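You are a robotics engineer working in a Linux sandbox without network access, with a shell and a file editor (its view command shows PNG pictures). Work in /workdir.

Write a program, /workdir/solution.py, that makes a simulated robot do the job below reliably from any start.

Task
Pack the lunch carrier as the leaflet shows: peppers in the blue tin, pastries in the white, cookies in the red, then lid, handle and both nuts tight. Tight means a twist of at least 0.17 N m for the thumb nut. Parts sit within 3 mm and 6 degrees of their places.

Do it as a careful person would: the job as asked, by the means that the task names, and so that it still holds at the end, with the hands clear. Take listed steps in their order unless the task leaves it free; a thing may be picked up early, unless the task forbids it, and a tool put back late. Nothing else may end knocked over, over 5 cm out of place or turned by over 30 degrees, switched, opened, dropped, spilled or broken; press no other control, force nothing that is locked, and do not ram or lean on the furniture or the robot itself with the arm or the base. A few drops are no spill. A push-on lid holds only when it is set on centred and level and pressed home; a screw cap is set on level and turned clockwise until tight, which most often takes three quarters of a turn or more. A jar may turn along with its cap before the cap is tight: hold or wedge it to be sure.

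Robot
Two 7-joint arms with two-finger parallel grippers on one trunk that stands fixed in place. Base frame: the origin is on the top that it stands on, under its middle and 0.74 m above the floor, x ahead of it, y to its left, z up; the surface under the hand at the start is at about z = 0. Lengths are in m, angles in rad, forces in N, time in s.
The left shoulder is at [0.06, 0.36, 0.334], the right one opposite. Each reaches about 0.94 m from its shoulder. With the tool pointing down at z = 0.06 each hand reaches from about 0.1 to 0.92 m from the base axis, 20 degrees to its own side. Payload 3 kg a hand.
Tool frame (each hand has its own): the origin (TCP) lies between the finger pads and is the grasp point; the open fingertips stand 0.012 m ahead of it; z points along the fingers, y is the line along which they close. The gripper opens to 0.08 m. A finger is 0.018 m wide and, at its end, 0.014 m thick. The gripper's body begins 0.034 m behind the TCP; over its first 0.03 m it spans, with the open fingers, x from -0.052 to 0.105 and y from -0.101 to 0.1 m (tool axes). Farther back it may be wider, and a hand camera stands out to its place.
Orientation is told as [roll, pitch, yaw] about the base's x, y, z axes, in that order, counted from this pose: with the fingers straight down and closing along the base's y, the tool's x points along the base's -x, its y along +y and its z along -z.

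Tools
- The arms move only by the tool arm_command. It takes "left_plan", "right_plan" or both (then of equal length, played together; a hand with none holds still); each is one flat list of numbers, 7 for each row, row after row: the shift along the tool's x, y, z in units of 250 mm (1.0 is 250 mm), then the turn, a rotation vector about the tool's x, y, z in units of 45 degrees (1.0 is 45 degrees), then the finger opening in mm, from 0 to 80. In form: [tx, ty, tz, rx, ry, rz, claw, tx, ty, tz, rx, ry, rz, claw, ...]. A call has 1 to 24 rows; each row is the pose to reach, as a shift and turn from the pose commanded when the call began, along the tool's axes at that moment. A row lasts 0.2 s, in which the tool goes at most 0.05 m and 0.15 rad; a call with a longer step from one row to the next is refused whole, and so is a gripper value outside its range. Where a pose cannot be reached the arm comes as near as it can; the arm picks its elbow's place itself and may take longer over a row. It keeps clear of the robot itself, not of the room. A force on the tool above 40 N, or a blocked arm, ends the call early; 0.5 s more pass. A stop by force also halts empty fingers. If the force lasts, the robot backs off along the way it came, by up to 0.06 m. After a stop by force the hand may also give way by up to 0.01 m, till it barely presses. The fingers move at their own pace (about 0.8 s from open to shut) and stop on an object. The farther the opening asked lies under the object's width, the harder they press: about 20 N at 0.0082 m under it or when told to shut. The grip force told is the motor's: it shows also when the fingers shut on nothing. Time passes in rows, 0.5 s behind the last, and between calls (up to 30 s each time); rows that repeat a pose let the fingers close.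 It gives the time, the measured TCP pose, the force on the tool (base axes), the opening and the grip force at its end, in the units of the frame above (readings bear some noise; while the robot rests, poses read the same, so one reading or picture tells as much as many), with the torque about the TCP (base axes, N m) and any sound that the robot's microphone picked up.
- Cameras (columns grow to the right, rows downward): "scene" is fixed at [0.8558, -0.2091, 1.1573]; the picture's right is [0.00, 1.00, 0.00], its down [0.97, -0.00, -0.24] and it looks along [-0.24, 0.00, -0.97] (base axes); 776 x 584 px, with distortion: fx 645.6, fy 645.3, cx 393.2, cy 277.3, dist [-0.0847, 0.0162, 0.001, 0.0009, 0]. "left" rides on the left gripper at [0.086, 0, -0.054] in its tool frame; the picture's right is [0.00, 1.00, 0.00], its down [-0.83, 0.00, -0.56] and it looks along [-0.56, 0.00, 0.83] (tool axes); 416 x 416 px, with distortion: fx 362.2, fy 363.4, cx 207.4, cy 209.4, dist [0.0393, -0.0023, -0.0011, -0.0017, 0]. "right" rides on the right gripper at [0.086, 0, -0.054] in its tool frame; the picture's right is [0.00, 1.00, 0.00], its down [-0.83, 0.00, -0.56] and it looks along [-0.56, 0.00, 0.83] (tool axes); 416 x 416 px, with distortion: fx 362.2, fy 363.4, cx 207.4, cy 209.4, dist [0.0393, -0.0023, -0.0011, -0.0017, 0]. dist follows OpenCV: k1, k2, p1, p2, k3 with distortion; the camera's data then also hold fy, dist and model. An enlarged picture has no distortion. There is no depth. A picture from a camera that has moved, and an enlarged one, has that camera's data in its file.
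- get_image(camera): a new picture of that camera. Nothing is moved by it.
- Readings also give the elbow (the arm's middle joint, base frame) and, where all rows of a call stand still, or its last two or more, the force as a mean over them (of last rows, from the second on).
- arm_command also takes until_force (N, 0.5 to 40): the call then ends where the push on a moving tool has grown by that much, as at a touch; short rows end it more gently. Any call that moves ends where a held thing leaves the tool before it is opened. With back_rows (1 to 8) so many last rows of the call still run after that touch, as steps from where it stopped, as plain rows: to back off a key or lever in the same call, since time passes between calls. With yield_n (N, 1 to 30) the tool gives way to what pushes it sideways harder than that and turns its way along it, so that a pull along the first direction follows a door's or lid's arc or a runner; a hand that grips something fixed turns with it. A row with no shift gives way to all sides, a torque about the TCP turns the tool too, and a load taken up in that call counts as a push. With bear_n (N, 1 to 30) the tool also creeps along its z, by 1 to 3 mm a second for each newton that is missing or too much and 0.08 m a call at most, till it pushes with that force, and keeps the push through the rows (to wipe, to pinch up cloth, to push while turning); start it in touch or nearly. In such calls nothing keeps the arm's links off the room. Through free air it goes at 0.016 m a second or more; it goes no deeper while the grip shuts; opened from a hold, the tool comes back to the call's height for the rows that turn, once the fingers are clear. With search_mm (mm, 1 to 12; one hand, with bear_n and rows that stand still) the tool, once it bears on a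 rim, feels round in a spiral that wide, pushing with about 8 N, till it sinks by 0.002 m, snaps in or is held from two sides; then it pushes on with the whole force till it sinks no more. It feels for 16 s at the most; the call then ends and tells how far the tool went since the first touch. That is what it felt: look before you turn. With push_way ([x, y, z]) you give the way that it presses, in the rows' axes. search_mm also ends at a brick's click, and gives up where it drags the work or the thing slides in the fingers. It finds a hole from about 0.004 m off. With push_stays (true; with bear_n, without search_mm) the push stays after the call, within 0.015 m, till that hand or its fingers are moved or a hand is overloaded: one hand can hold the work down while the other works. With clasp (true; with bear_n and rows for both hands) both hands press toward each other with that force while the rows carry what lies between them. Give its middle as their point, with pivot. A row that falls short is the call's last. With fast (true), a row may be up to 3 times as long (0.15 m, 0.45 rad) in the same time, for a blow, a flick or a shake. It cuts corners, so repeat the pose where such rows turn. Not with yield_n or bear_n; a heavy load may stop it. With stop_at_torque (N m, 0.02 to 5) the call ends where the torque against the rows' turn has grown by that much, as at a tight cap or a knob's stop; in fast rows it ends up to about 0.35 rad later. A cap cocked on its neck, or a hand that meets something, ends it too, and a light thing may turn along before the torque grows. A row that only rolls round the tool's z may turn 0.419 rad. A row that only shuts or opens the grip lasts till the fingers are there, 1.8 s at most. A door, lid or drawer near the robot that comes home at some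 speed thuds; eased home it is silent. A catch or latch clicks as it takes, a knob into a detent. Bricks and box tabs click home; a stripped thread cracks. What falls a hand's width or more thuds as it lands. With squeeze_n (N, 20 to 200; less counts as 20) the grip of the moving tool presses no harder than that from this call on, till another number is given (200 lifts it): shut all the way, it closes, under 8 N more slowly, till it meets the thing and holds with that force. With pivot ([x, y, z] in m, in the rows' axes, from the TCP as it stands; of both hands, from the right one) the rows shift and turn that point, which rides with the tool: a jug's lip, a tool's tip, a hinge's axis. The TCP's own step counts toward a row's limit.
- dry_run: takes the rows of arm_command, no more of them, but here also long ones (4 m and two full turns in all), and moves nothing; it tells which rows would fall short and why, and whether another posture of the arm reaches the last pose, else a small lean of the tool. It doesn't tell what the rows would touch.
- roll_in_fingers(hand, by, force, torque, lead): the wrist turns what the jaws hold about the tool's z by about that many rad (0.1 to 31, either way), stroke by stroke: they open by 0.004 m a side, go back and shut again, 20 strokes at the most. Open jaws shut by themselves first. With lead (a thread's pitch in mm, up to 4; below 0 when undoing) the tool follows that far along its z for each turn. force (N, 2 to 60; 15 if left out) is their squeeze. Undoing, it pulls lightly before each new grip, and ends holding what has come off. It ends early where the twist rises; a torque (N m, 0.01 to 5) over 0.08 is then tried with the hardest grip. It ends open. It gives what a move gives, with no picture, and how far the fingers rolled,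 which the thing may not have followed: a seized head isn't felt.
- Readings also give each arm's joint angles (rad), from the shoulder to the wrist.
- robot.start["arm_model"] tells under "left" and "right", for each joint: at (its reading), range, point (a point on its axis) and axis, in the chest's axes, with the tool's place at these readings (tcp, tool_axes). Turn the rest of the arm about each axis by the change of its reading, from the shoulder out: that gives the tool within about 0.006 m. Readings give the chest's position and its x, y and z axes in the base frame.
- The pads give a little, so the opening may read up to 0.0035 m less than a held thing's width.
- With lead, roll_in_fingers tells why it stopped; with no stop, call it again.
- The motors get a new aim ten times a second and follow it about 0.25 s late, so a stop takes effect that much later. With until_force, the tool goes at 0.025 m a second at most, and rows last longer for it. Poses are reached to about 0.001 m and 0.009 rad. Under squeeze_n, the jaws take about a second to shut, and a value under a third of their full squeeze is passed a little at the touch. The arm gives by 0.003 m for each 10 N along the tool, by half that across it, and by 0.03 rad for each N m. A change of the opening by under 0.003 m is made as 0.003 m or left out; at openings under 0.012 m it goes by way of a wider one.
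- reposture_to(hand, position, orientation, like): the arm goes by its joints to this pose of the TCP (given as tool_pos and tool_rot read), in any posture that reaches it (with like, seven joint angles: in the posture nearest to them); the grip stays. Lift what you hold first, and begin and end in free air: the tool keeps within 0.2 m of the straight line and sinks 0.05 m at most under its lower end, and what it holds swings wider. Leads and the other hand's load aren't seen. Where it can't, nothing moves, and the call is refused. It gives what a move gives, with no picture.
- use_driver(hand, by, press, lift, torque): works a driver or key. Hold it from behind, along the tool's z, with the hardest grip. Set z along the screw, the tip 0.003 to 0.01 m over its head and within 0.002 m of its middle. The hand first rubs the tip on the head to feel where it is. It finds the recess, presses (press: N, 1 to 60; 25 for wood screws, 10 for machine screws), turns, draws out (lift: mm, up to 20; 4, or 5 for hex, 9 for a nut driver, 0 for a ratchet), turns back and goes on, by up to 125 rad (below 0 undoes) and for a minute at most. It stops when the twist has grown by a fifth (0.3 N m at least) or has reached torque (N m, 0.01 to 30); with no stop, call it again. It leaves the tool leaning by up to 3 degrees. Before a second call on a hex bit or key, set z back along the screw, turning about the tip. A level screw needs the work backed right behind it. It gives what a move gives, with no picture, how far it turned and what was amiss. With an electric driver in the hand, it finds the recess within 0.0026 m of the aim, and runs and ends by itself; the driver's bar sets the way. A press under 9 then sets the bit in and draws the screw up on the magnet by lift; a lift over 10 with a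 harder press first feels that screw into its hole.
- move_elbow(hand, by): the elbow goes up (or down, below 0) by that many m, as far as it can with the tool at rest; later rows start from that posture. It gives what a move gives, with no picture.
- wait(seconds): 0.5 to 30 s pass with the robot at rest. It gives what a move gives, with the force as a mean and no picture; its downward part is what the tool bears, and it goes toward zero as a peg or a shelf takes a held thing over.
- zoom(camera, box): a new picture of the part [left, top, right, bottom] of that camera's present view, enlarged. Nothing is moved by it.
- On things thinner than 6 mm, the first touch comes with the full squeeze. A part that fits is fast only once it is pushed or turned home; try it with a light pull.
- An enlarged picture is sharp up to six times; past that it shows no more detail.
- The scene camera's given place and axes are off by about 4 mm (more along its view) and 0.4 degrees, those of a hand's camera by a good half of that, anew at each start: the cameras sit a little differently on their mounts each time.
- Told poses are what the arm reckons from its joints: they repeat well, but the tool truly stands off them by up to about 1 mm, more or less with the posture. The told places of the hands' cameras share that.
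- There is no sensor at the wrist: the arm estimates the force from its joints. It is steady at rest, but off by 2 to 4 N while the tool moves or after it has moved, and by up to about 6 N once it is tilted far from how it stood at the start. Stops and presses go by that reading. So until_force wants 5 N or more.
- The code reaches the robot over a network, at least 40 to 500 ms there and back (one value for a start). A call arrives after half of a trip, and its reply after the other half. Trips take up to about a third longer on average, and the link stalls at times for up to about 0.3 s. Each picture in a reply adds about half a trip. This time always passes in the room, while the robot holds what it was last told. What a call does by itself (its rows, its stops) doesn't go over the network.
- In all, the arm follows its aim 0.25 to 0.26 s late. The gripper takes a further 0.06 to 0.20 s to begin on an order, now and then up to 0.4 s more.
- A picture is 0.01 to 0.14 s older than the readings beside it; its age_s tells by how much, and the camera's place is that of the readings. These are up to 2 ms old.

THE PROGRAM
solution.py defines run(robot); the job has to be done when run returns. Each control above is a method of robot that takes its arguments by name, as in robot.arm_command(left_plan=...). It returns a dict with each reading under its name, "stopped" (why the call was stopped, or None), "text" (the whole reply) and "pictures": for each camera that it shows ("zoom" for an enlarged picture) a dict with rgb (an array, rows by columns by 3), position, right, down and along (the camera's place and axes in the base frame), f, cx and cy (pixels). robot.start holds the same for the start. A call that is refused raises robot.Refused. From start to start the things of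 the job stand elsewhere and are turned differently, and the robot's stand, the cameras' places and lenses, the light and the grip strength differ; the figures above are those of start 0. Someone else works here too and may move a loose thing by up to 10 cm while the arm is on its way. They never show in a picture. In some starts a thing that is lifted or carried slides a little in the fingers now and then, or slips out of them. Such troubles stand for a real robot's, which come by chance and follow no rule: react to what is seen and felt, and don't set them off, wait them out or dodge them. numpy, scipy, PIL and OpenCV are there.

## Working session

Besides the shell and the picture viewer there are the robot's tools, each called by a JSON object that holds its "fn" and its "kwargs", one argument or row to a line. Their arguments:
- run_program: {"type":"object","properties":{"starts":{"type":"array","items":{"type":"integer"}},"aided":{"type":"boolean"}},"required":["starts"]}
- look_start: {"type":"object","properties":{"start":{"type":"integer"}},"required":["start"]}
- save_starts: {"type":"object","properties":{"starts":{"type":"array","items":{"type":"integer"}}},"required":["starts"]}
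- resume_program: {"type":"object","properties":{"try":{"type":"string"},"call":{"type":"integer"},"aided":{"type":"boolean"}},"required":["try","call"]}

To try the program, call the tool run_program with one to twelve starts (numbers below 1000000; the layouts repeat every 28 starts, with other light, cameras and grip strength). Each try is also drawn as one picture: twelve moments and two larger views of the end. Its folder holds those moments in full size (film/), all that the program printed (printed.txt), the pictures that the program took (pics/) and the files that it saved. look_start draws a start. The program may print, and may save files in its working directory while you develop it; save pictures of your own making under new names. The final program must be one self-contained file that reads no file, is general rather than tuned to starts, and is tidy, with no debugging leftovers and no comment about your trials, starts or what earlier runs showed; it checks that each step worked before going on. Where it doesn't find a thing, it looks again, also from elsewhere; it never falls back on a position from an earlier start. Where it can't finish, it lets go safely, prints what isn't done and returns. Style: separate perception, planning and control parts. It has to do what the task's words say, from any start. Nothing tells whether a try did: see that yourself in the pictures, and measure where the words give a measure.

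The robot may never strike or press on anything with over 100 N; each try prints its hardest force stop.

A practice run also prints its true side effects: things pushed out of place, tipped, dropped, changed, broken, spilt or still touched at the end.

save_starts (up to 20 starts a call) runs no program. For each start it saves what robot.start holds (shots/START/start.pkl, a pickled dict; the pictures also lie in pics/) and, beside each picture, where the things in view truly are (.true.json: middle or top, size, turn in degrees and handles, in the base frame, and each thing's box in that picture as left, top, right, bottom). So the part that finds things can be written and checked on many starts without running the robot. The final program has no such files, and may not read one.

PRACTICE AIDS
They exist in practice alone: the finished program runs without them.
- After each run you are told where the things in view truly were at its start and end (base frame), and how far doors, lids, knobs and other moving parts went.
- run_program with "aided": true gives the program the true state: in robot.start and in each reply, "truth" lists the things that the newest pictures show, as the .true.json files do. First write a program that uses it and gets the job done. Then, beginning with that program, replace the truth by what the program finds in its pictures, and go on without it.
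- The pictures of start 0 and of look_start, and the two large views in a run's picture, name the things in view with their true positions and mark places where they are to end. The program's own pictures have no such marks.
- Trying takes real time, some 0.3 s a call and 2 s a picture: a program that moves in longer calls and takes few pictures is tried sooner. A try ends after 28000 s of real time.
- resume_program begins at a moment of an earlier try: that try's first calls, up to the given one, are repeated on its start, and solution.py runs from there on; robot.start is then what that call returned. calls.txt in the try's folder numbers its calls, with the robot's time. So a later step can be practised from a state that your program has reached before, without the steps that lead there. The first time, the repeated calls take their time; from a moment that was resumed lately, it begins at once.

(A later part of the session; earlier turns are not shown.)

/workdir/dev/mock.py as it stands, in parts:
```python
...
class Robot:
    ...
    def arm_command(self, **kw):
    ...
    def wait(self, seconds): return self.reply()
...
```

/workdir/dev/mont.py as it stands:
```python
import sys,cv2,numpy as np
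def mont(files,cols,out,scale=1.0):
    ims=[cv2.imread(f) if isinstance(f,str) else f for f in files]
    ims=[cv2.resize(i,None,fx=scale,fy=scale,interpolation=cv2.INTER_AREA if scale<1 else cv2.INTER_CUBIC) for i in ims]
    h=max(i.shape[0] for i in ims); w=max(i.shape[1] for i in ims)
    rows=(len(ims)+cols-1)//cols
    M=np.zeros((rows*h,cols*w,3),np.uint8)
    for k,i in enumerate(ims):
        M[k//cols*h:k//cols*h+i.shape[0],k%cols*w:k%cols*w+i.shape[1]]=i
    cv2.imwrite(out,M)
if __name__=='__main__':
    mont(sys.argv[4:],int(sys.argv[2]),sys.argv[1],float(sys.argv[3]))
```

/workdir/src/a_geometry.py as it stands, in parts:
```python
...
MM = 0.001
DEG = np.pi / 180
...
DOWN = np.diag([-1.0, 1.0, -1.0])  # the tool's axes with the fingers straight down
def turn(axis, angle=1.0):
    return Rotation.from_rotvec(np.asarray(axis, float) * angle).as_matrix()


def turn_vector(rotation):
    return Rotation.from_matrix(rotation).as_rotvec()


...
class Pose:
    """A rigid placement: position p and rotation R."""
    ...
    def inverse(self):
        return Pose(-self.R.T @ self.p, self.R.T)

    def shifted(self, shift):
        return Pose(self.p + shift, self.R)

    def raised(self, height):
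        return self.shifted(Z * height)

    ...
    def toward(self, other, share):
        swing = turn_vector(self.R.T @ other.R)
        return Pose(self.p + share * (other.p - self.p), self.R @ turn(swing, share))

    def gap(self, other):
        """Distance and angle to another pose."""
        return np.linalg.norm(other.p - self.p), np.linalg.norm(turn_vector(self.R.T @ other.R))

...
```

```bash
cd /workdir && cat dev/wrap.py dev/build.py dev/lib.py dev/mock.py; ls runs | tail -30
```

```text
# ---------------------------------------------------------------- development wrapper
import base64, pickle, time, sys, traceback
np.set_printoptions(precision=2, suppress=True, linewidth=200)
CALLS, CLOCK, SHOT = [0], [0.0], [0]
def fmt(b): return f"{b.kind} p={np.round(b.pose.p*1000,2)} yaw={b.pose.yaw/DEG:.1f} tilt={b.pose.tilt/DEG:.1f} q={b.quality:.2f}"
LOG = open('log.txt', 'w')
def log(*a): print(f'[{CALLS[0]:4d} {CLOCK[0]:6.1f}]', *a, file=LOG, flush=True)
def say(*a): log(*a); print(f'[{CALLS[0]} {CLOCK[0]:.0f}]', *a)
def draw(view, bodies, scenery=(), k=2):
    im = cv2.resize(np.ascontiguousarray(view.rgb[:, :, ::-1]), None, fx=k, fy=k, interpolation=cv2.INTER_CUBIC)
    for b in bodies:
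        P, N = contours(view, b, blinds_of([o for o in (*bodies, *scenery) if o is not b]))
        for u in (view.project(P) if len(P) else ()):
            cv2.circle(im, tuple(np.round(((u + 0.5) * k - 0.5) * 16).astype(int)), 14, (0, 255, 0), -1, cv2.LINE_AA, 4)
    return im
class Spy:
    def __init__(self, robot, start): self._r, self.start, self.Refused = robot, start, robot.Refused
    def __getattr__(self, name):
        def call(**kw):
            r = getattr(self._r, name)(**kw)
            CALLS[0] += 1; CLOCK[0] = r.get('time_s', CLOCK[0])
            if name == 'dry_run':
                if 'fall short' in r['text']: log('   dry', list(kw), r['text'][:160].replace('\n', ' '))
            elif name not in ('get_image', 'zoom'):
                sides = [s for s in ('left', 'right') if f'{s}_plan' in kw or kw.get('hand') == s]
                extra = [l for l in r['text'].splitlines() if not l.startswith(('left', 'right', 'chest', 'time'))]
                log('   ', name[:3], {k: len(v) // 7 if 'plan' in k else v for k, v in kw.items()},
                    *[f"{s[0]} {np.array(r[s + '_tool_pos']) * 1000} F{np.array(r[s + '_ft_force'])} Tz{r[s + '_ft_torque'][2]} w{r[s + '_gripper_width'] * 1000:.1f}/{r[s + '_gripper_force']}" for s in sides],
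                    (r['stopped'] or '')[-110:], ' '.join(extra)[:200] if not r['stopped'] or len(extra) > 1 else '')
            return r
        return call
_fit = fit
def fit(bodies, views, beliefs, reach=4 * MM, scenery=(), calibrate=False):
    caller = sys._getframe(1).f_code.co_name
    if caller == 'refit' and sys._getframe(2).f_code.co_name == 'pick': caller = 'pick'
    before = [b.at(b.pose) for b in bodies]
    _fit(bodies, views, beliefs, reach, scenery, calibrate)
    if caller not in ('refit', 'find_again'):
        SHOT[0] += 1
        log(f' fit{SHOT[0]:03d}', caller, '|', ' | '.join(f'{fmt(b)} d={(b.centre - a.centre) / MM} r={turn_vector(b.pose.R @ a.pose.R.T) / DEG}' for a, b in zip(before, bodies)),
            'slips', [np.round(v.slip / v.scale(bodies[0].centre) / MM, 1).tolist() for v in views] if len(views) > 1 else '',
            ('mount', views[0].mount.p / MM, turn_vector(views[0].mount.R) / DEG) if calibrate else '')
        if not (caller == 'pick' and reach > 3 * MM):
            cv2.imwrite(f'fit{SHOT[0]:03d}_{caller}.jpg', np.hstack([cv2.resize(draw(v, bodies, scenery), (832, 832)) for v in views]), [cv2.IMWRITE_JPEG_QUALITY, 88])
def traced(cls, name, describe=lambda *a: ''):
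    inner = getattr(cls, name)
    def outer(self, *a, **k):
        log(name, *[x.kind if hasattr(x, 'kind') else x.side if hasattr(x, 'side') else '' for x in a])
        t = time.process_time()
        try: out = inner(self, *a, **k)
        except Mishap as m:
            if not getattr(m, 'told', 0): say('MISHAP in', name, m); m.told = 1
            raise
        text = describe(self, out, *a)
        if text: log(name, '->', text, f'cpu {time.process_time() - t:.1f}')
        return out
    setattr(cls, name, outer)
def way_text(self, w, *a):
    if not w: return 'none'
    return f'{w.arm.side} pick {w.pick.p / MM} h{heading_of(w.pick) / DEG:.0f} lean {angle_between(w.pick.R[:, 2], -Z) / DEG:.0f} release {w.release.p / MM} h{heading_of(w.release) / DEG:.0f} lean {angle_between(w.release.R[:, 2], -Z) / DEG:.0f} gripcost {w.grip.cost}'
traced(Crew, 'choose', way_text)
traced(Crew, 'survey', lambda self, out: '\n' + '\n'.join(fmt(b) for b in self.table.bodies()))
traced(Crew, 'inspect', lambda self, out, arm, body: fmt(body))
traced(Crew, 'pick', lambda self, out, *a: str(out))
traced(Crew, 'set_down')
traced(Crew, 'gauge', lambda self, out, arm, *a: f'load in tool {arm.load.pose.p / MM} nominal {arm.transfer.grip.pose.inverse().p / MM} rot {turn_vector(arm.load.pose.R @ arm.transfer.grip.pose.R) / DEG}')
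traced(Packer, 'confirm', lambda self, out, place, *a: f'rel {place.base(self.table).pose.inverse()(self.table.carrier[-1].pose.p) / MM} want {place.spot} error {place.error(self.table, self.table.carrier[-1])[0] / MM:.1f} mm {place.error(self.table, self.table.carrier[-1])[1] / DEG:.1f} deg')
for _n in ('fetch', 'rearrange', 'lower', 'fill', 'stack', 'screw', 'recover'):
    if hasattr(Packer, _n): traced(Packer, _n)
def plain(b): return (b.kind, b.pose.p.tolist(), b.pose.R.tolist())
def unplain(t): return Body(t[0], Pose(t[1], t[2]))
def checkpoint(self):
    st = self.left.robot.start
    state = dict(calls=CALLS[0], shot=SHOT[0], table={k: [plain(b) for b in getattr(self.table, k)] for k in ('fixtures', 'loose', 'carrier')},
                 arms={a.side: (a.mount.p.tolist(), a.mount.R.tolist(), float(a.claw)) for a in self.arms},
                 start={'chest position': list(st['chest position']), 'arm_model': st['arm_model'],
                        'lens': {s: {k: st['pictures'][s][k] for k in ('f', 'cx', 'cy')} for s in ('left', 'right')}})
    open(f'state{len(self.table.carrier):02d}.txt', 'w').write(repr(state))
_pack = Packer.pack
def pack(self, place):
    n = len(self.table.carrier)
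    if n <= SKIP.pop(0) if SKIP else False: return
    if not any(a.load for a in self.arms): checkpoint(self)
    log('=====', n, place.kind, place.spot)
    if n >= STOP_AT: raise SystemExit
    _pack(self, place)
    say('packed', place.kind)
Packer.pack = pack
SKIP = []
_run = run
def run(robot):
    global leaflet_order
    start = dict(robot.start)
    if STATE:
        CALLS[0], SHOT[0] = STATE['calls'], STATE['shot']
        start.update({k: v for k, v in STATE['start'].items() if k != 'lens'})
        start['pictures'] = {s: dict(v, rgb=np.zeros((416, 416, 3))) for s, v in STATE['start']['lens'].items()}
        _survey, _order = Crew.survey, leaflet_order
        def first_survey(self):
            Crew.survey = _survey
            for k, v in STATE['table'].items(): setattr(self.table, k, [unplain(t) for t in v])
            for a in self.arms:
                p, R, a.claw = STATE['arms'][a.side]; a.mount = Pose(p, R)
                a.read(robot.wait(seconds=0.5)) if 'left_joint angles' not in robot.start else None
        Crew.survey = first_survey
        leaflet_order = lambda: _order()[len(STATE['table']['carrier']) - 1:]
    try: _run(Spy(robot, start))
    except SystemExit: say('stopped as asked')
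    except Exception: log(traceback.format_exc()); print(traceback.format_exc()[-600:])
    say('end')
"""build.py [stop_at] [state file] [extra file]"""
import sys, glob
a = sys.argv[1:] + [''] * 3
src = ''.join(open(f).read() for f in sorted(glob.glob('/workdir/src/[a-z]_*.py')))
if a[0] != 'final':
    src += f"\nSTOP_AT = {a[0] or 99}\nSTATE = {open(a[1]).read() if a[1] not in ('', '-') else None}\n"
    if a[2]: src += open(a[2]).read()
    src += open('/workdir/dev/wrap.py').read()
open('/workdir/solution.py', 'w').write(src)
compile(src, 'solution.py', 'exec')
import glob, json, sys, time, pickle, os
sys.path.insert(0,'/workdir/dev')
from mont import mont
for _f in sorted(glob.glob('/workdir/src/[a-z]_*.py')):
    exec(compile(open(_f).read(), _f, 'exec'))
np.set_printoptions(precision=4, suppress=True, linewidth=170)
def loadpic(f):
    d = json.load(open(f[:-4] + '.json')); d['rgb'] = cv2.imread(f)[:, :, ::-1].copy(); return d
def tool_of(view): return view.told @ CAMERA.inverse()
def loadview(f, mount=None, opening=0.08):
    v = View(loadpic(f), mount)
    if opening is not None: v.blinds = [(s, p, 1.5*MM) for s, p in hand_pieces(tool_of(v), opening)[:4]]
    return v
def draw(view, bodies, k=2, scenery=(), col=(0,255,0)):
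    im = cv2.resize(np.ascontiguousarray(view.rgb[:, :, ::-1]), None, fx=k, fy=k, interpolation=cv2.INTER_CUBIC)
    for b in bodies:
        P, N = contours(view, b, blinds_of([o for o in (*bodies, *scenery) if o is not b]))
        if len(P):
            for u in view.project(P):
                cv2.circle(im, tuple(np.round(((u + 0.5) * k - 0.5) * 16).astype(int)), 16, col, -1, cv2.LINE_AA, 4)
    return im
def fmt(b): return f"{b.kind} p={np.round(b.pose.p*1000,2)} yaw={b.pose.yaw/DEG:.2f} tilt={b.pose.tilt/DEG:.1f} q={b.quality:.2f}"
def survey_views(d):
    fs = [f for f in sorted(glob.glob(d + '/pics/*.png')) if '000_' not in f][:6]
    return [loadview(f) for f in fs]
def survey_truth(d):
    T = {}
    for l in json.load(open(d + '/truth.json')):
        for t in l: T[(t['name'], round(t['centre'][0], 2), round(t['centre'][1], 2))] = t
    return list(T.values())
"""kinematic mock: python3 dev/mock.py start"""
import sys, pickle, os, json, glob
os.makedirs('/tmp/mock', exist_ok=True); os.chdir('/tmp/mock')
src = ''.join(open(f).read() for f in sorted(glob.glob('/workdir/src/[a-z]_*.py')))
exec(compile(src, 'all', 'exec'))
s = sys.argv[1]
cache = f'/workdir/v/det{s}.pkl'
if not os.path.exists(cache):
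    def loadview(f):
        d = json.load(open(f[:-4] + '.json')); d['rgb'] = cv2.imread(f)[:, :, ::-1].copy(); v = View(d)
        v.blinds = [(a, p, 1.5*MM) for a, p in hand_pieces(v.told @ CAMERA.inverse(), 0.08)[:4]]; return v
    V = [loadview(f) for f in sorted(glob.glob(f'/workdir/runs/013_start{s}/pics/*.png')) if '000_' not in f][:6]
    T = Table(); print(T.locate_carrier(V), T.locate_parts(V))
    pickle.dump({k: [(b.kind, b.pose.p, b.pose.R) for b in getattr(T, k)] for k in ('fixtures', 'loose', 'carrier')}, open(cache, 'wb'))
DET = pickle.load(open(cache, 'rb'))
def fit(bodies, views, *a, **k):
    for b in bodies: b.quality = 0.9
def paint_match(*a): return 1.0
def _lc(self, views):
    if not self.carrier:
        for k, v in DET.items(): setattr(self, k, [Body(t[0], Pose(t[1], t[2])) for t in v])
    return True
Table.locate_carrier = _lc; Table.locate_parts = lambda self, v: True
Crew.inspect = lambda *a: None
STOP_AT, STATE = 99, None
exec(compile(open('/workdir/dev/wrap.py').read().replace("cv2.imwrite(", "0 and ("), 'wrap', 'exec'))
class Robot:
    class Refused(Exception): pass
    def __init__(self):
        self.start = pickle.load(open(f'/workdir/shots/{s}/start.pkl', 'rb'))
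        self.t = 0; self.pose = {k: Pose(self.start[f'{k}_tool_pos'], DOWN) for k in ('left', 'right')}; self.w = dict(left=0.08, right=0.08)
        self.q = {k: self.start[f'{k}_joint angles'][6] for k in self.w}
    def reply(self):
        r = dict(self.start, time_s=self.t, stopped=None, text='')
        for k in self.w:
            r[f'{k}_tool_pos'] = self.pose[k].p; r[f'{k}_tool_rot'] = Rotation.from_matrix(self.pose[k].R @ DOWN).as_euler('xyz'); r[f'{k}_gripper_width'] = self.w[k]
            r[f'{k}_joint angles'] = [0] * 6 + [self.q[k]]
        return r
    def arm_command(self, **kw):
        for k in self.w:
            if f'{k}_plan' in kw:
                rows = np.array(kw[f'{k}_plan']).reshape(-1, 7); assert len(rows) <= 24
                base = self.pose[k]; sg = 1 if k == 'left' else -1
                for row in rows:
                    new = base @ Pose(row[:3] * 0.25, turn(row[3:6], 45 * DEG)); d, a = self.pose[k].gap(new)
                    assert d <= 0.05 and a <= 0.15 or d < 0.002 and a < 0.419, (d, a)
                    self.pose[k] = new; self.w[k] = row[6] * MM
                    self.q[k] += wrap(sg * (heading_of(new) - bearing(new.p - (0.06, sg * 0.36, 0))) - self.q[k])
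                    if not -209 * DEG < self.q[k] < 119 * DEG: print('WRIST', k, self.q[k] / DEG)
                self.t += (0.5 + 0.2 * len(rows)) / (('left_plan' in kw) + ('right_plan' in kw))
                if kw.get('until_force'): self.t += base.gap(new)[0] / 0.025
        d = np.linalg.norm(self.pose['left'].p - self.pose['right'].p)
        if d < 0.22: print('CLOSE', d)
        return self.reply()
    def dry_run(self, **kw): return dict(text='ok')
    def get_image(self, camera): return dict(self.reply(), pictures=self.start['pictures'])
    def zoom(self, camera, box): return dict(self.reply(), pictures={'zoom': self.start['pictures'][camera]})
    def wait(self, seconds): return self.reply()
t0 = time.process_time(); run(Robot()); print('cpu', time.process_time() - t0)
009_start4
009_start8
010_start0
010_start10
010_start4
010_start8
011_start0
011_start10
011_start2
011_start8
012_start12
012_start16
012_start2
012_start8
013_start0
013_start1
013_start10
013_start11
013_start12
013_start14
013_start15
013_start18
013_start22
013_start25
013_start27
013_start8
014_start10
014_start20
014_start25
014_start26
```

```bash
cd /workdir && ls runs/014_start26 | head -80 && cut -c1-260 runs/014_start26/log.txt | head -90
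```

```text
calls.txt
film
film.png
fit001_calibrate.jpg
fit002_calibrate.jpg
fit004_pick.jpg
fit005_check_load.jpg
fit006_gauge.jpg
fit007_gauge.jpg
fit008_gauge.jpg
fit009_confirm.jpg
fit011_pick.jpg
fit012_check_load.jpg
fit013_gauge.jpg
fit014_confirm.jpg
fit016_pick.jpg
fit017_check_load.jpg
fit018_gauge.jpg
fit019_confirm.jpg
fit021_pick.jpg
fit022_check_load.jpg
fit023_gauge.jpg
fit024_confirm.jpg
fit026_pick.jpg
fit027_check_load.jpg
fit028_gauge.jpg
fit029_confirm.jpg
fit031_pick.jpg
fit032_check_load.jpg
fit033_gauge.jpg
fit034_gauge.jpg
fit035_gauge.jpg
fit036_gauge.jpg
fit037_gauge.jpg
log.txt
pics
printed.txt
solution.py
state01.txt
state02.txt
state03.txt
state04.txt
state05.txt
state06.txt
[   0    0.0] survey
[   1    2.8]     arm {'left_plan': 10, 'right_plan': 10} l [398.4 149.8 462.2] F[0.4 0.  1.3] Tz-0.1 w80.0/0.1 r [ 307.6 -420.2  485.4] F[0.9 0.3 1. ] Tz-0.2 w80.0/0.1  
[   4    5.7]     arm {'left_plan': 6, 'right_plan': 6} l [561.  249.2 356.3] F[-0.2  0.6  0.2] Tz-0.03 w80.0/0.0 r [ 520.  -281.   425.6] F[ 1.4  0.1 -0.2] Tz-0.2 w80.0/0.0  
[   7    7.9]     arm {'left_plan': 6, 'right_plan': 6} l [560.8  29.9 357.2] F[0.5 2.5 0.3] Tz0.17 w80.0/0.1 r [ 539.6 -520.8  427.9] F[0.  0.9 0.4] Tz-0.01 w80.0/0.0  
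[  10   19.4]     arm {'right_plan': 5} r [ 482.1 -498.9  352.4] F[0.2 0.2 1.2] Tz-0.11 w80.0/0.1  
[  11   22.1]     arm {'left_plan': 7} l [ 410.  -192.1  227.1] F[-0.4  0.6  0. ] Tz-0.09 w80.0/0.1  
[  13   26.1]     arm {'left_plan': 12} l [400.4 -95.6 285.2] F[ 0.3  1.5 -0.7] Tz-0.21 w80.0/0.1  
[  15   29.3]     arm {'left_plan': 12} l [ 495.2 -130.8  227.9] F[-1.2  0.4  0.5] Tz-0.06 w80.0/0.1  
[  16   29.3]  fit001 calibrate | frame p=[ 459.86 -168.14   -0.02] yaw=91.5 tilt=0.0 q=0.63 d=[ 2.12  1.59 -0.02] r=[ 0.02 -0.01  0.25] slips [[-0.3, 0.2], [0.2, 0.1], [-0.1, 0.1]] ('mount', array([ 2.86,  0.88, -2.17]), array([ 0.18,  0.11, -0.07]))
[  17   34.2]     arm {'left_plan': 20} l [480.2 501.5 352.2] F[-2.   0.3 -0.2] Tz-0.01 w80.0/0.1  
[  18   37.2]     arm {'right_plan': 10} r [ 427.8 -123.1  227.6] F[ 0.6 -0.9  0.7] Tz-0.18 w80.0/0.1  
[  20   40.4]     arm {'right_plan': 12} r [ 375.1 -209.1  284.2] F[-0.3  0.7 -0.3] Tz-0.11 w80.0/0.1  
[  22   43.9]     arm {'right_plan': 12} r [ 474.8 -221.2  228.3] F[-0.4  0.7  1.1] Tz-0.25 w80.0/0.1  
[  23   43.9]  fit002 calibrate | frame p=[ 459.23 -167.36   -0.05] yaw=91.4 tilt=0.0 q=0.68 d=[-0.67  0.82 -0.03] r=[-0.03 -0.02 -0.05] slips [[0.3, 0.3], [-0.4, -0.3], [0.1, -0.1]] ('mount', array([-0.38,  0.99, -2.7 ]), array([-0.08,  0.17,  0.02]))
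[  23   43.9] survey -> 
food mat p=[519.79  97.15  -0.01] yaw=0.1 tilt=0.0 q=0.74
tin mat p=[ 515.02 -480.     -0.01] yaw=2.5 tilt=0.0 q=0.65
leaflet p=[343.84  69.72   0.01] yaw=2.1 tilt=0.0 q=0.64
lid p=[ 430.63 -604.91    8.  ] yaw=-0.0 tilt=0.0 q=0.89
pastry p=[554.62  74.48   8.  ] yaw=-0.0 tilt=0.0 q=0.83
pastry p=[554.51 -14.6    8.  ] yaw=0.0 tilt=0.0 q=0.82
red tin p=[ 437.41 -388.76    8.  ] yaw=92.5 tilt=0.0 q=0.82
nut p=[535.08 150.52   8.  ] yaw=0.0 tilt=0.0 q=0.80
nut p=[526.49 280.17  -0.  ] yaw=0.0 tilt=0.0 q=0.80
cookie p=[442.63 288.6   -0.  ] yaw=0.0 tilt=0.0 q=0.74
handle p=[407.12  59.83   8.  ] yaw=90.2 tilt=0.0 q=0.71
cookie p=[477.16 135.84   8.  ] yaw=0.0 tilt=0.0 q=0.70
blue tin p=[ 635.   -330.82    8.  ] yaw=56.1 tilt=0.0 q=0.70
cookie p=[477.15 -19.64   8.  ] yaw=0.0 tilt=0.0 q=0.69
cookie p=[477.56  57.58   8.  ] yaw=-0.0 tilt=0.0 q=0.67
white tin p=[ 638.61 -542.54    8.  ] yaw=142.4 tilt=0.0 q=0.66
pepper p=[646.89 -41.33   8.  ] yaw=-0.0 tilt=0.0 q=0.56
pepper p=[597.65 257.25   8.  ] yaw=-0.0 tilt=0.0 q=0.56
pepper p=[590.09 189.16   8.  ] yaw=0.0 tilt=0.0 q=0.48
pepper p=[627.84  58.14   8.  ] yaw=-0.0 tilt=0.0 q=0.41
frame p=[ 459.23 -167.36   -0.05] yaw=91.4 tilt=0.0 q=0.68 cpu 24.2
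[  23   43.9] ===== 1 blue tin (0, 0, 4.5)
[  23   43.9] stack blue tin
[  23   43.9] fetch blue tin
[  23   43.9] choose blue tin   
[  25   43.9] choose -> right pick [ 681.33 -361.92   59.  ] h56 lean 0 release [ 514.97 -165.95   55.48] h91 lean 0 gripcost 0.0 cpu 0.3
[  25   43.9] pick blue tin 
[  26   61.2]     arm {'right_plan': 7} r [ 681.8 -362.8  128.7] F[-1.  -0.3  0. ] Tz0.03 w20.5/0.0  
[  27   61.2]  fit003 pick | blue tin p=[ 635.69 -332.23    8.02] yaw=55.5 tilt=0.0 q=0.66 d=[ 0.69 -1.41  0.02] r=[ 0.   -0.   -0.62] slips  
[  27   61.2]  fit004 pick | blue tin p=[ 635.71 -332.22    8.02] yaw=55.5 tilt=0.0 q=0.66 d=[0.01 0.01 0.02] r=[ 0. -0. -0.] slips  
[  28   64.9]     arm {'right_plan': 4, 'until_force': 6.0} r [ 680.7 -363.7   59.1] F[-0.6 -0.2  0.4] Tz-0.07 w20.5/0.1  
[  29   66.1]     arm {'right_plan': 1, 'squeeze_n': 200} r [ 680.9 -363.6   59.3] F[0.2 0.3 0.8] Tz-0.13 w3.6/30.4  
[  30   67.3]     arm {'right_plan': 2} r [ 680.6 -363.4   84.1] F[ 0.1  0.7 -1.8] Tz-0.13 w3.6/30.3  
[  31   67.3]  fit005 check_load | blue tin p=[ 635.5  -331.94   33.04] yaw=55.8 tilt=1.0 q=0.91 d=[0.12 0.08 0.49] r=[-0.14 -0.67  0.03] slips  
[  31   67.3] pick -> True cpu 0.2
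[  31   67.3] lower right blue tin 
[  32   72.7]     arm {'right_plan': 19, 'left_plan': 19} l [590.6  60.5 363.9] F[-0.5  1.1  0.5] Tz0.04 w80.0/0.1 r [ 514.4 -166.2  230.5] F[ 0.9 -0.1 -1.3] Tz-0.2 w3.6/29.8  
[  33   72.7] gauge right  frame 
[  33   72.7]  fit006 gauge | blue tin p=[ 459.85 -167.74  178.75] yaw=92.9 tilt=0.3 q=0.70 d=[ 1.15 -0.9  -1.58] r=[-0.22 -0.13  1.51] | frame p=[ 460.99 -167.34   -0.07] yaw=91.6 tilt=0.0 q=0.63 d=[ 1.75 -0.01 -0.02] r=[ 0.02 -0.01  0.13] slips  
[  33   72.7] gauge -> load in tool [ 0.44 53.74 52.62] nominal [ 0.  55.8 51. ] rot [ 1.04 -0.31 -1.76] cpu 0.1
[  34   74.0]     arm {'right_plan': 2} r [ 517.  -167.6  183.4] F[ 1.1  0.1 -1.4] Tz-0.09 w3.6/29.9  
[  35   74.8]     arm {'right_plan': 1} r [ 515.3 -165.8  184.1] F[ 0.6 -0.2 -1.3] Tz-0.11 w3.6/29.3  
[  36   75.6]     arm {'right_plan': 1} r [ 515.6 -167.9  183.5] F[ 0.6  0.4 -1.1] Tz-0.08 w3.6/29.5  
[  38   78.1]     arm {'left_plan': 9} l [329.1  61.1 363.4] F[-0.9  2.2  0.5] Tz-0.2 w80.0/0.1  
[  39   78.1] gauge right  frame 
[  39   78.1]  fit007 gauge | blue tin p=[ 460.94 -167.49  133.13] yaw=91.2 tilt=0.4 q=0.72 d=[-0.19  0.93  1.48] r=[-0.   -0.25 -0.5 ] | frame p=[ 460.13 -167.48   -0.11] yaw=91.4 tilt=0.0 q=0.55 d=[-0.82 -0.11 -0.06] r=[-0.01  0.03 -0.13] slips [[0.6, -0.4],
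[  39   78.1] gauge -> load in tool [-0.47 53.75 51.13] nominal [ 0.  55.8 51. ] rot [ 1.29 -0.31 -1.26] cpu 0.2
[  40   79.2]     arm {'right_plan': 1} r [ 514.8 -166.9  178.9] F[ 0.5 -0.2 -1.1] Tz-0.05 w3.6/29.7  
[  41   80.0]     arm {'right_plan': 1} r [ 515.  -168.3  179.4] F[-0.2  0.1 -1.2] Tz0.01 w3.6/29.8  
[  42   80.8]     arm {'right_plan': 1} r [ 514.8 -166.6  178.9] F[-0.2  0.6 -1.4] Tz0.05 w3.6/29.9  
[  43   82.0]     arm {'right_plan': 1, 'until_force': 6.0} r [ 515.  -167.8  164.4] F[ 0.3 -0.2 -1. ] Tz0.03 w3.6/30.2  
[  44   82.0] gauge right  frame 
[  44   82.0]  fit008 gauge | blue tin p=[ 459.57 -168.17  114.2 ] yaw=91.0 tilt=0.6 q=0.74 d=[-0.46 -0.14 -0.21] r=[-0.55  0.2  -0.18] | frame p=[ 458.81 -166.51   -0.03] yaw=91.5 tilt=0.1 q=0.52 d=[-1.21  1.03  0.02] r=[-0.05  0.09  0.1 ] slips  
[  44   82.0] gauge -> load in tool [ 0.12 54.37 51.35] nominal [ 0.  55.8 51. ] rot [ 1.08  0.24 -1.08] cpu 0.1
[  45   87.7]     arm {'right_plan': 6, 'until_force': 10} r [ 515.7 -167.5   55.3] F[-0.3  0.8  1.2] Tz-0.04 w3.6/29.9 l changed by as much as was asked; the commanded pose now lies on the row's line, as far along as the tool got 
[  46   88.6]     arm {'right_plan': 1} r [ 515.6 -167.5   55.3] F[-0.1  0.7  0.8] Tz-0.06 w20.7/0.0  
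[  47   90.0]     arm {'right_plan': 4} r [ 514.9 -167.9  203.8] F[ 0.9  0.2 -0.6] Tz-0.06 w20.7/0.0  
[  49   92.6]     arm {'left_plan': 9} l [590.3  61.4 364. ] F[-0.4 -0.1  0.9] Tz0.06 w80.0/0.1  
[  50   92.6] confirm blue tin 
[  50   92.6]  fit009 confirm | blue tin p=[ 460.58 -167.78    3.54] yaw=91.2 tilt=0.2 q=0.74 d=[ 1.94 -1.4  -0.91] r=[ 0.16  0.21 -0.36] | frame p=[ 460.39 -167.66    0.01] yaw=91.5 tilt=0.1 q=0.52 d=[ 1.6  -1.24  0.06] r=[ 0.06  0.01 -0.07] slips [[-0.2, 0.0
[  50   92.6] confirm -> rel [-0.13 -0.19  3.59] want (0, 0, 4.5) error 1.0 mm 0.4 deg cpu 0.2
[  50   92.6] packed blue tin
[  50   92.6] ===== 2 pepper (22.5, 22.5, 3.0)
[  50   92.6] fill pepper
[  50   92.6] fetch pepper
[  50   92.6] choose pepper   
[  51   95.4]     arm {'right_plan': 7} r [ 592.4 -395.7  363.3] F[-1.5 -0.6 -0.5] Tz-0.3 w20.7/0.1  
[  53   95.4] choose -> left pick [643.79 -46.7   41.  ] h-120 lean 13 release [ 442.2  -150.14   39.64] h-44 lean 13 gripcost 0.0 cpu 0.5
[  53   95.4] pick pepper 
[  54   97.7]     arm {'left_plan': 7} l [644.2 -48.4  87.6] F[-0.8  0.9  1.3] Tz-0.17 w52.1/0.0  
[  55   97.7]  fit010 pick | pepper p=[646.75 -42.1    8.  ] yaw=-120.0 tilt=0.0 q=0.74 d=[-0.14 -0.77 -0.  ] r=[-0. -0.  0.] slips  
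[  55   97.7]  fit011 pick | pepper p=[646.75 -42.11   8.  ] yaw=-120.0 tilt=0.0 q=0.74 d=[-0. -0. -0.] r=[-0. -0.  0.] slips  
[  56  100.3]     arm {'left_plan': 3, 'until_force': 6.0} l [644.1 -46.8  39.8] F[-0.2  1.3  1.5] Tz-0.13 w52.1/0.0  
[  57  101.9]     arm {'left_plan': 1, 'squeeze_n': 20} l [644.  -46.8  39.9] F[-0.1  1.6  1.7] Tz-0.15 w37.0/13.5  
[  58  102.9]     arm {'left_plan': 2} l [644.  -46.9  64.4] F[-1.1  0.7 -1.7] Tz-0.15 w37.0/13.4  
```

```bash
cd /workdir && cat src/a_geometry.py > solution.py && cat >> solution.py <<'EOF'

np.set_printoptions(precision=2, suppress=True, linewidth=200)
def run(robot):
    out = open('log.txt', 'w')
    side = 'right'
    def meas(r): return Pose(r[f'{side}_tool_pos'], Rotation.from_euler('xyz', r[f'{side}_tool_rot']).as_matrix() @ DOWN)
    st = {'cmd': meas(robot.start), 'm': meas(robot.start), 'q': np.array(robot.start[f'{side}_joint angles'])}
    def show(tag, r, dc=np.zeros(3)):
        m = meas(r); q = np.array(r[f'{side}_joint angles'])
        print(f"{tag:14s} t={r['time_s']:.1f} dcmd={dc/MM} dmeas={(m.p-st['m'].p)/MM} err={(m.p-st['cmd'].p)/MM} rot={turn_vector(m.R@st['cmd'].R.T)/DEG} dq={(q-st['q'])*1000}", file=out, flush=True)
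        st['m'] = m; st['q'] = q
    def go(tag, goal, hold=0, n=None, **kw):
        c = st['cmd']; d, a = c.gap(goal); n = n or int(max(d / 0.045, a / 0.135)) + 1
        rows = []
        for k in list(range(1, n + 1)) + [n] * hold:
            s = c.inverse() @ c.toward(goal, k / n)
            rows += [*s.p / 0.25, *turn_vector(s.R) / (45 * DEG), 80]
        r = robot.arm_command(**{f'{side}_plan': rows}, **kw)
        st['cmd'] = goal
        show(tag, r, goal.p - c.p)
    P = Pose((0.515, -0.167, 0.27), turn(Z, 90 * DEG) @ DOWN)
    go('far', P)
    show('wait.5', robot.wait(seconds=0.5)); show('wait2', robot.wait(seconds=2))
    for name, ax in (('x', X), ('y', Y)):
        for d in (0.5, 0.5, 0.5, 1, -0.5, -0.5, -0.5, -1, 3, -3):
            go(f'{name}{d}', st['cmd'].shifted(ax * d * MM))
    show('wait2', robot.wait(seconds=2))
    for d in (1, -1, 2, -2):
        go(f'y{d} hold3', st['cmd'].shifted(Y * d * MM), hold=3)
    for k in range(3):
        go('down4', st['cmd'].raised(-4 * MM))
    go('down15 feel', st['cmd'].raised(-15 * MM), until_force=6)
    go('down15 feel', st['cmd'].raised(-15 * MM), until_force=6, hold=2)
    go('up', P); go('down30', st['cmd'].raised(-30 * MM)); go('down10 n4', st['cmd'].raised(-10 * MM), n=4)
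    go('up', P); go('down30', st['cmd'].raised(-30 * MM)); go('down10 n4', st['cmd'].raised(-10 * MM), n=4)
    go('up', P.shifted(Y * MM)); go('down30', st['cmd'].raised(-30 * MM)); go('down10 n4', st['cmd'].raised(-10 * MM), n=4)
    go('up', P.shifted(X * MM)); go('down30', st['cmd'].raised(-30 * MM)); go('down10 n4', st['cmd'].raised(-10 * MM), n=4)
    for k in range(3): go('still', st['cmd'])
EOF
```

```text
(no output)
```

{"fn": "run_program", "kwargs": {
  "starts": [10,20]
}}

```text
start 10: the program ran to its end; ended at 58 s after 48 calls; force stops 0; side effects: none; picture: runs/015_start10/film.png
truly, at the start (base frame, m): carrier frame middle [0.47, -0.08, 0.082], turned 90.0 degrees; blue food tin middle [0.636, -0.246, 0.036], turned 45.0 degrees; white food tin middle [0.611, -0.514, 0.03], turned -33.0 degrees; red food tin middle [0.403, -0.296, 0.026], turned -14.0 degrees; stuffed pepper middle [0.662, 0.053, 0.029], turned -100.0 degrees; stuffed pepper middle [0.651, 0.162, 0.029], turned -125.0 degrees; stuffed pepper middle [0.639, 0.327, 0.029], turned -42.0 degrees; stuffed pepper middle [0.535, 0.308, 0.029], turned 1.0 degrees; coiled pastry middle [0.555, 0.085, 0.019], turned 90.0 degrees; coiled pastry middle [0.554, 0.196, 0.019], turned 159.0 degrees; syrup cookie middle [0.478, 0.08, 0.019], turned 90.0 degrees; syrup cookie middle [0.478, 0.158, 0.019], turned 90.0 degrees; syrup cookie middle [0.46, 0.222, 0.019], turned -154.0 degrees; syrup cookie middle [0.503, 0.387, 0.011], turned -82.0 degrees; carrier lid middle [0.411, -0.463, 0.021], turned 113.0 degrees; carrier handle middle [0.385, 0.136, 0.03], turned 108.0 degrees
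truly, at the end (base frame, m): carrier frame middle [0.47, -0.08, 0.082], turned 90.0 degrees; blue food tin middle [0.636, -0.246, 0.036], turned 45.0 degrees; white food tin middle [0.611, -0.514, 0.03], turned -33.0 degrees; red food tin middle [0.403, -0.296, 0.026], turned -14.0 degrees; stuffed pepper middle [0.662, 0.053, 0.029], turned -100.0 degrees; stuffed pepper middle [0.651, 0.162, 0.029], turned -125.0 degrees; stuffed pepper middle [0.639, 0.327, 0.029], turned -42.0 degrees; stuffed pepper middle [0.535, 0.308, 0.029], turned 1.0 degrees; coiled pastry middle [0.555, 0.085, 0.019], turned 90.0 degrees; coiled pastry middle [0.554, 0.196, 0.019], turned 159.0 degrees; syrup cookie middle [0.478, 0.08, 0.019], turned 90.0 degrees; syrup cookie middle [0.478, 0.158, 0.019], turned 90.0 degrees; syrup cookie middle [0.46, 0.222, 0.019], turned -154.0 degrees; syrup cookie middle [0.503, 0.387, 0.011], turned -82.0 degrees; carrier lid middle [0.411, -0.463, 0.021], turned 113.0 degrees; carrier handle middle [0.385, 0.136, 0.03], turned 108.0 degrees

start 20: the program ran to its end; ended at 54 s after 48 calls; force stops 0; side effects: none; picture: runs/015_start20/film.png
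truly, at the start (base frame, m): carrier frame middle [0.464, -0.197, 0.082], turned 88.0 degrees; blue food tin middle [0.619, -0.339, 0.036], turned -104.0 degrees; white food tin middle [0.576, -0.588, 0.03], turned 93.0 degrees; red food tin middle [0.384, -0.392, 0.026], turned 33.0 degrees; stuffed pepper middle [0.637, -0.069, 0.029], turned 119.0 degrees; stuffed pepper middle [0.633, 0.048, 0.029], turned 87.0 degrees; stuffed pepper middle [0.564, 0.218, 0.029], turned 67.0 degrees; stuffed pepper middle [0.645, 0.237, 0.029], turned -72.0 degrees; coiled pastry middle [0.554, -0.021, 0.019], turned 87.0 degrees; coiled pastry middle [0.639, 0.143, 0.019], turned 73.0 degrees; syrup cookie middle [0.474, -0.006, 0.019], turned -161.0 degrees; syrup cookie middle [0.481, 0.056, 0.019], turned 87.0 degrees; syrup cookie middle [0.524, 0.137, 0.019], turned 84.0 degrees; syrup cookie middle [0.489, 0.212, 0.019], turned 87.0 degrees; carrier lid middle [0.389, -0.605, 0.021], turned -44.0 degrees; carrier handle middle [0.411, 0.062, 0.03], turned 87.0 degrees
truly, at the end (base frame, m): carrier frame middle [0.464, -0.197, 0.082], turned 88.0 degrees; blue food tin middle [0.619, -0.339, 0.036], turned -104.0 degrees; white food tin middle [0.576, -0.588, 0.03], turned 93.0 degrees; red food tin middle [0.384, -0.392, 0.026], turned 33.0 degrees; stuffed pepper middle [0.637, -0.069, 0.029], turned 119.0 degrees; stuffed pepper middle [0.633, 0.048, 0.029], turned 87.0 degrees; stuffed pepper middle [0.564, 0.218, 0.029], turned 67.0 degrees; stuffed pepper middle [0.645, 0.237, 0.029], turned -72.0 degrees; coiled pastry middle [0.554, -0.021, 0.019], turned 87.0 degrees; coiled pastry middle [0.639, 0.143, 0.019], turned 73.0 degrees; syrup cookie middle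 [0.474, -0.006, 0.019], turned -161.0 degrees; syrup cookie middle [0.481, 0.056, 0.019], turned 87.0 degrees; syrup cookie middle [0.524, 0.137, 0.019], turned 84.0 degrees; syrup cookie middle [0.489, 0.212, 0.019], turned 87.0 degrees; carrier lid middle [0.389, -0.605, 0.021], turned -44.0 degrees; carrier handle middle [0.411, 0.062, 0.03], turned 87.0 degrees
```

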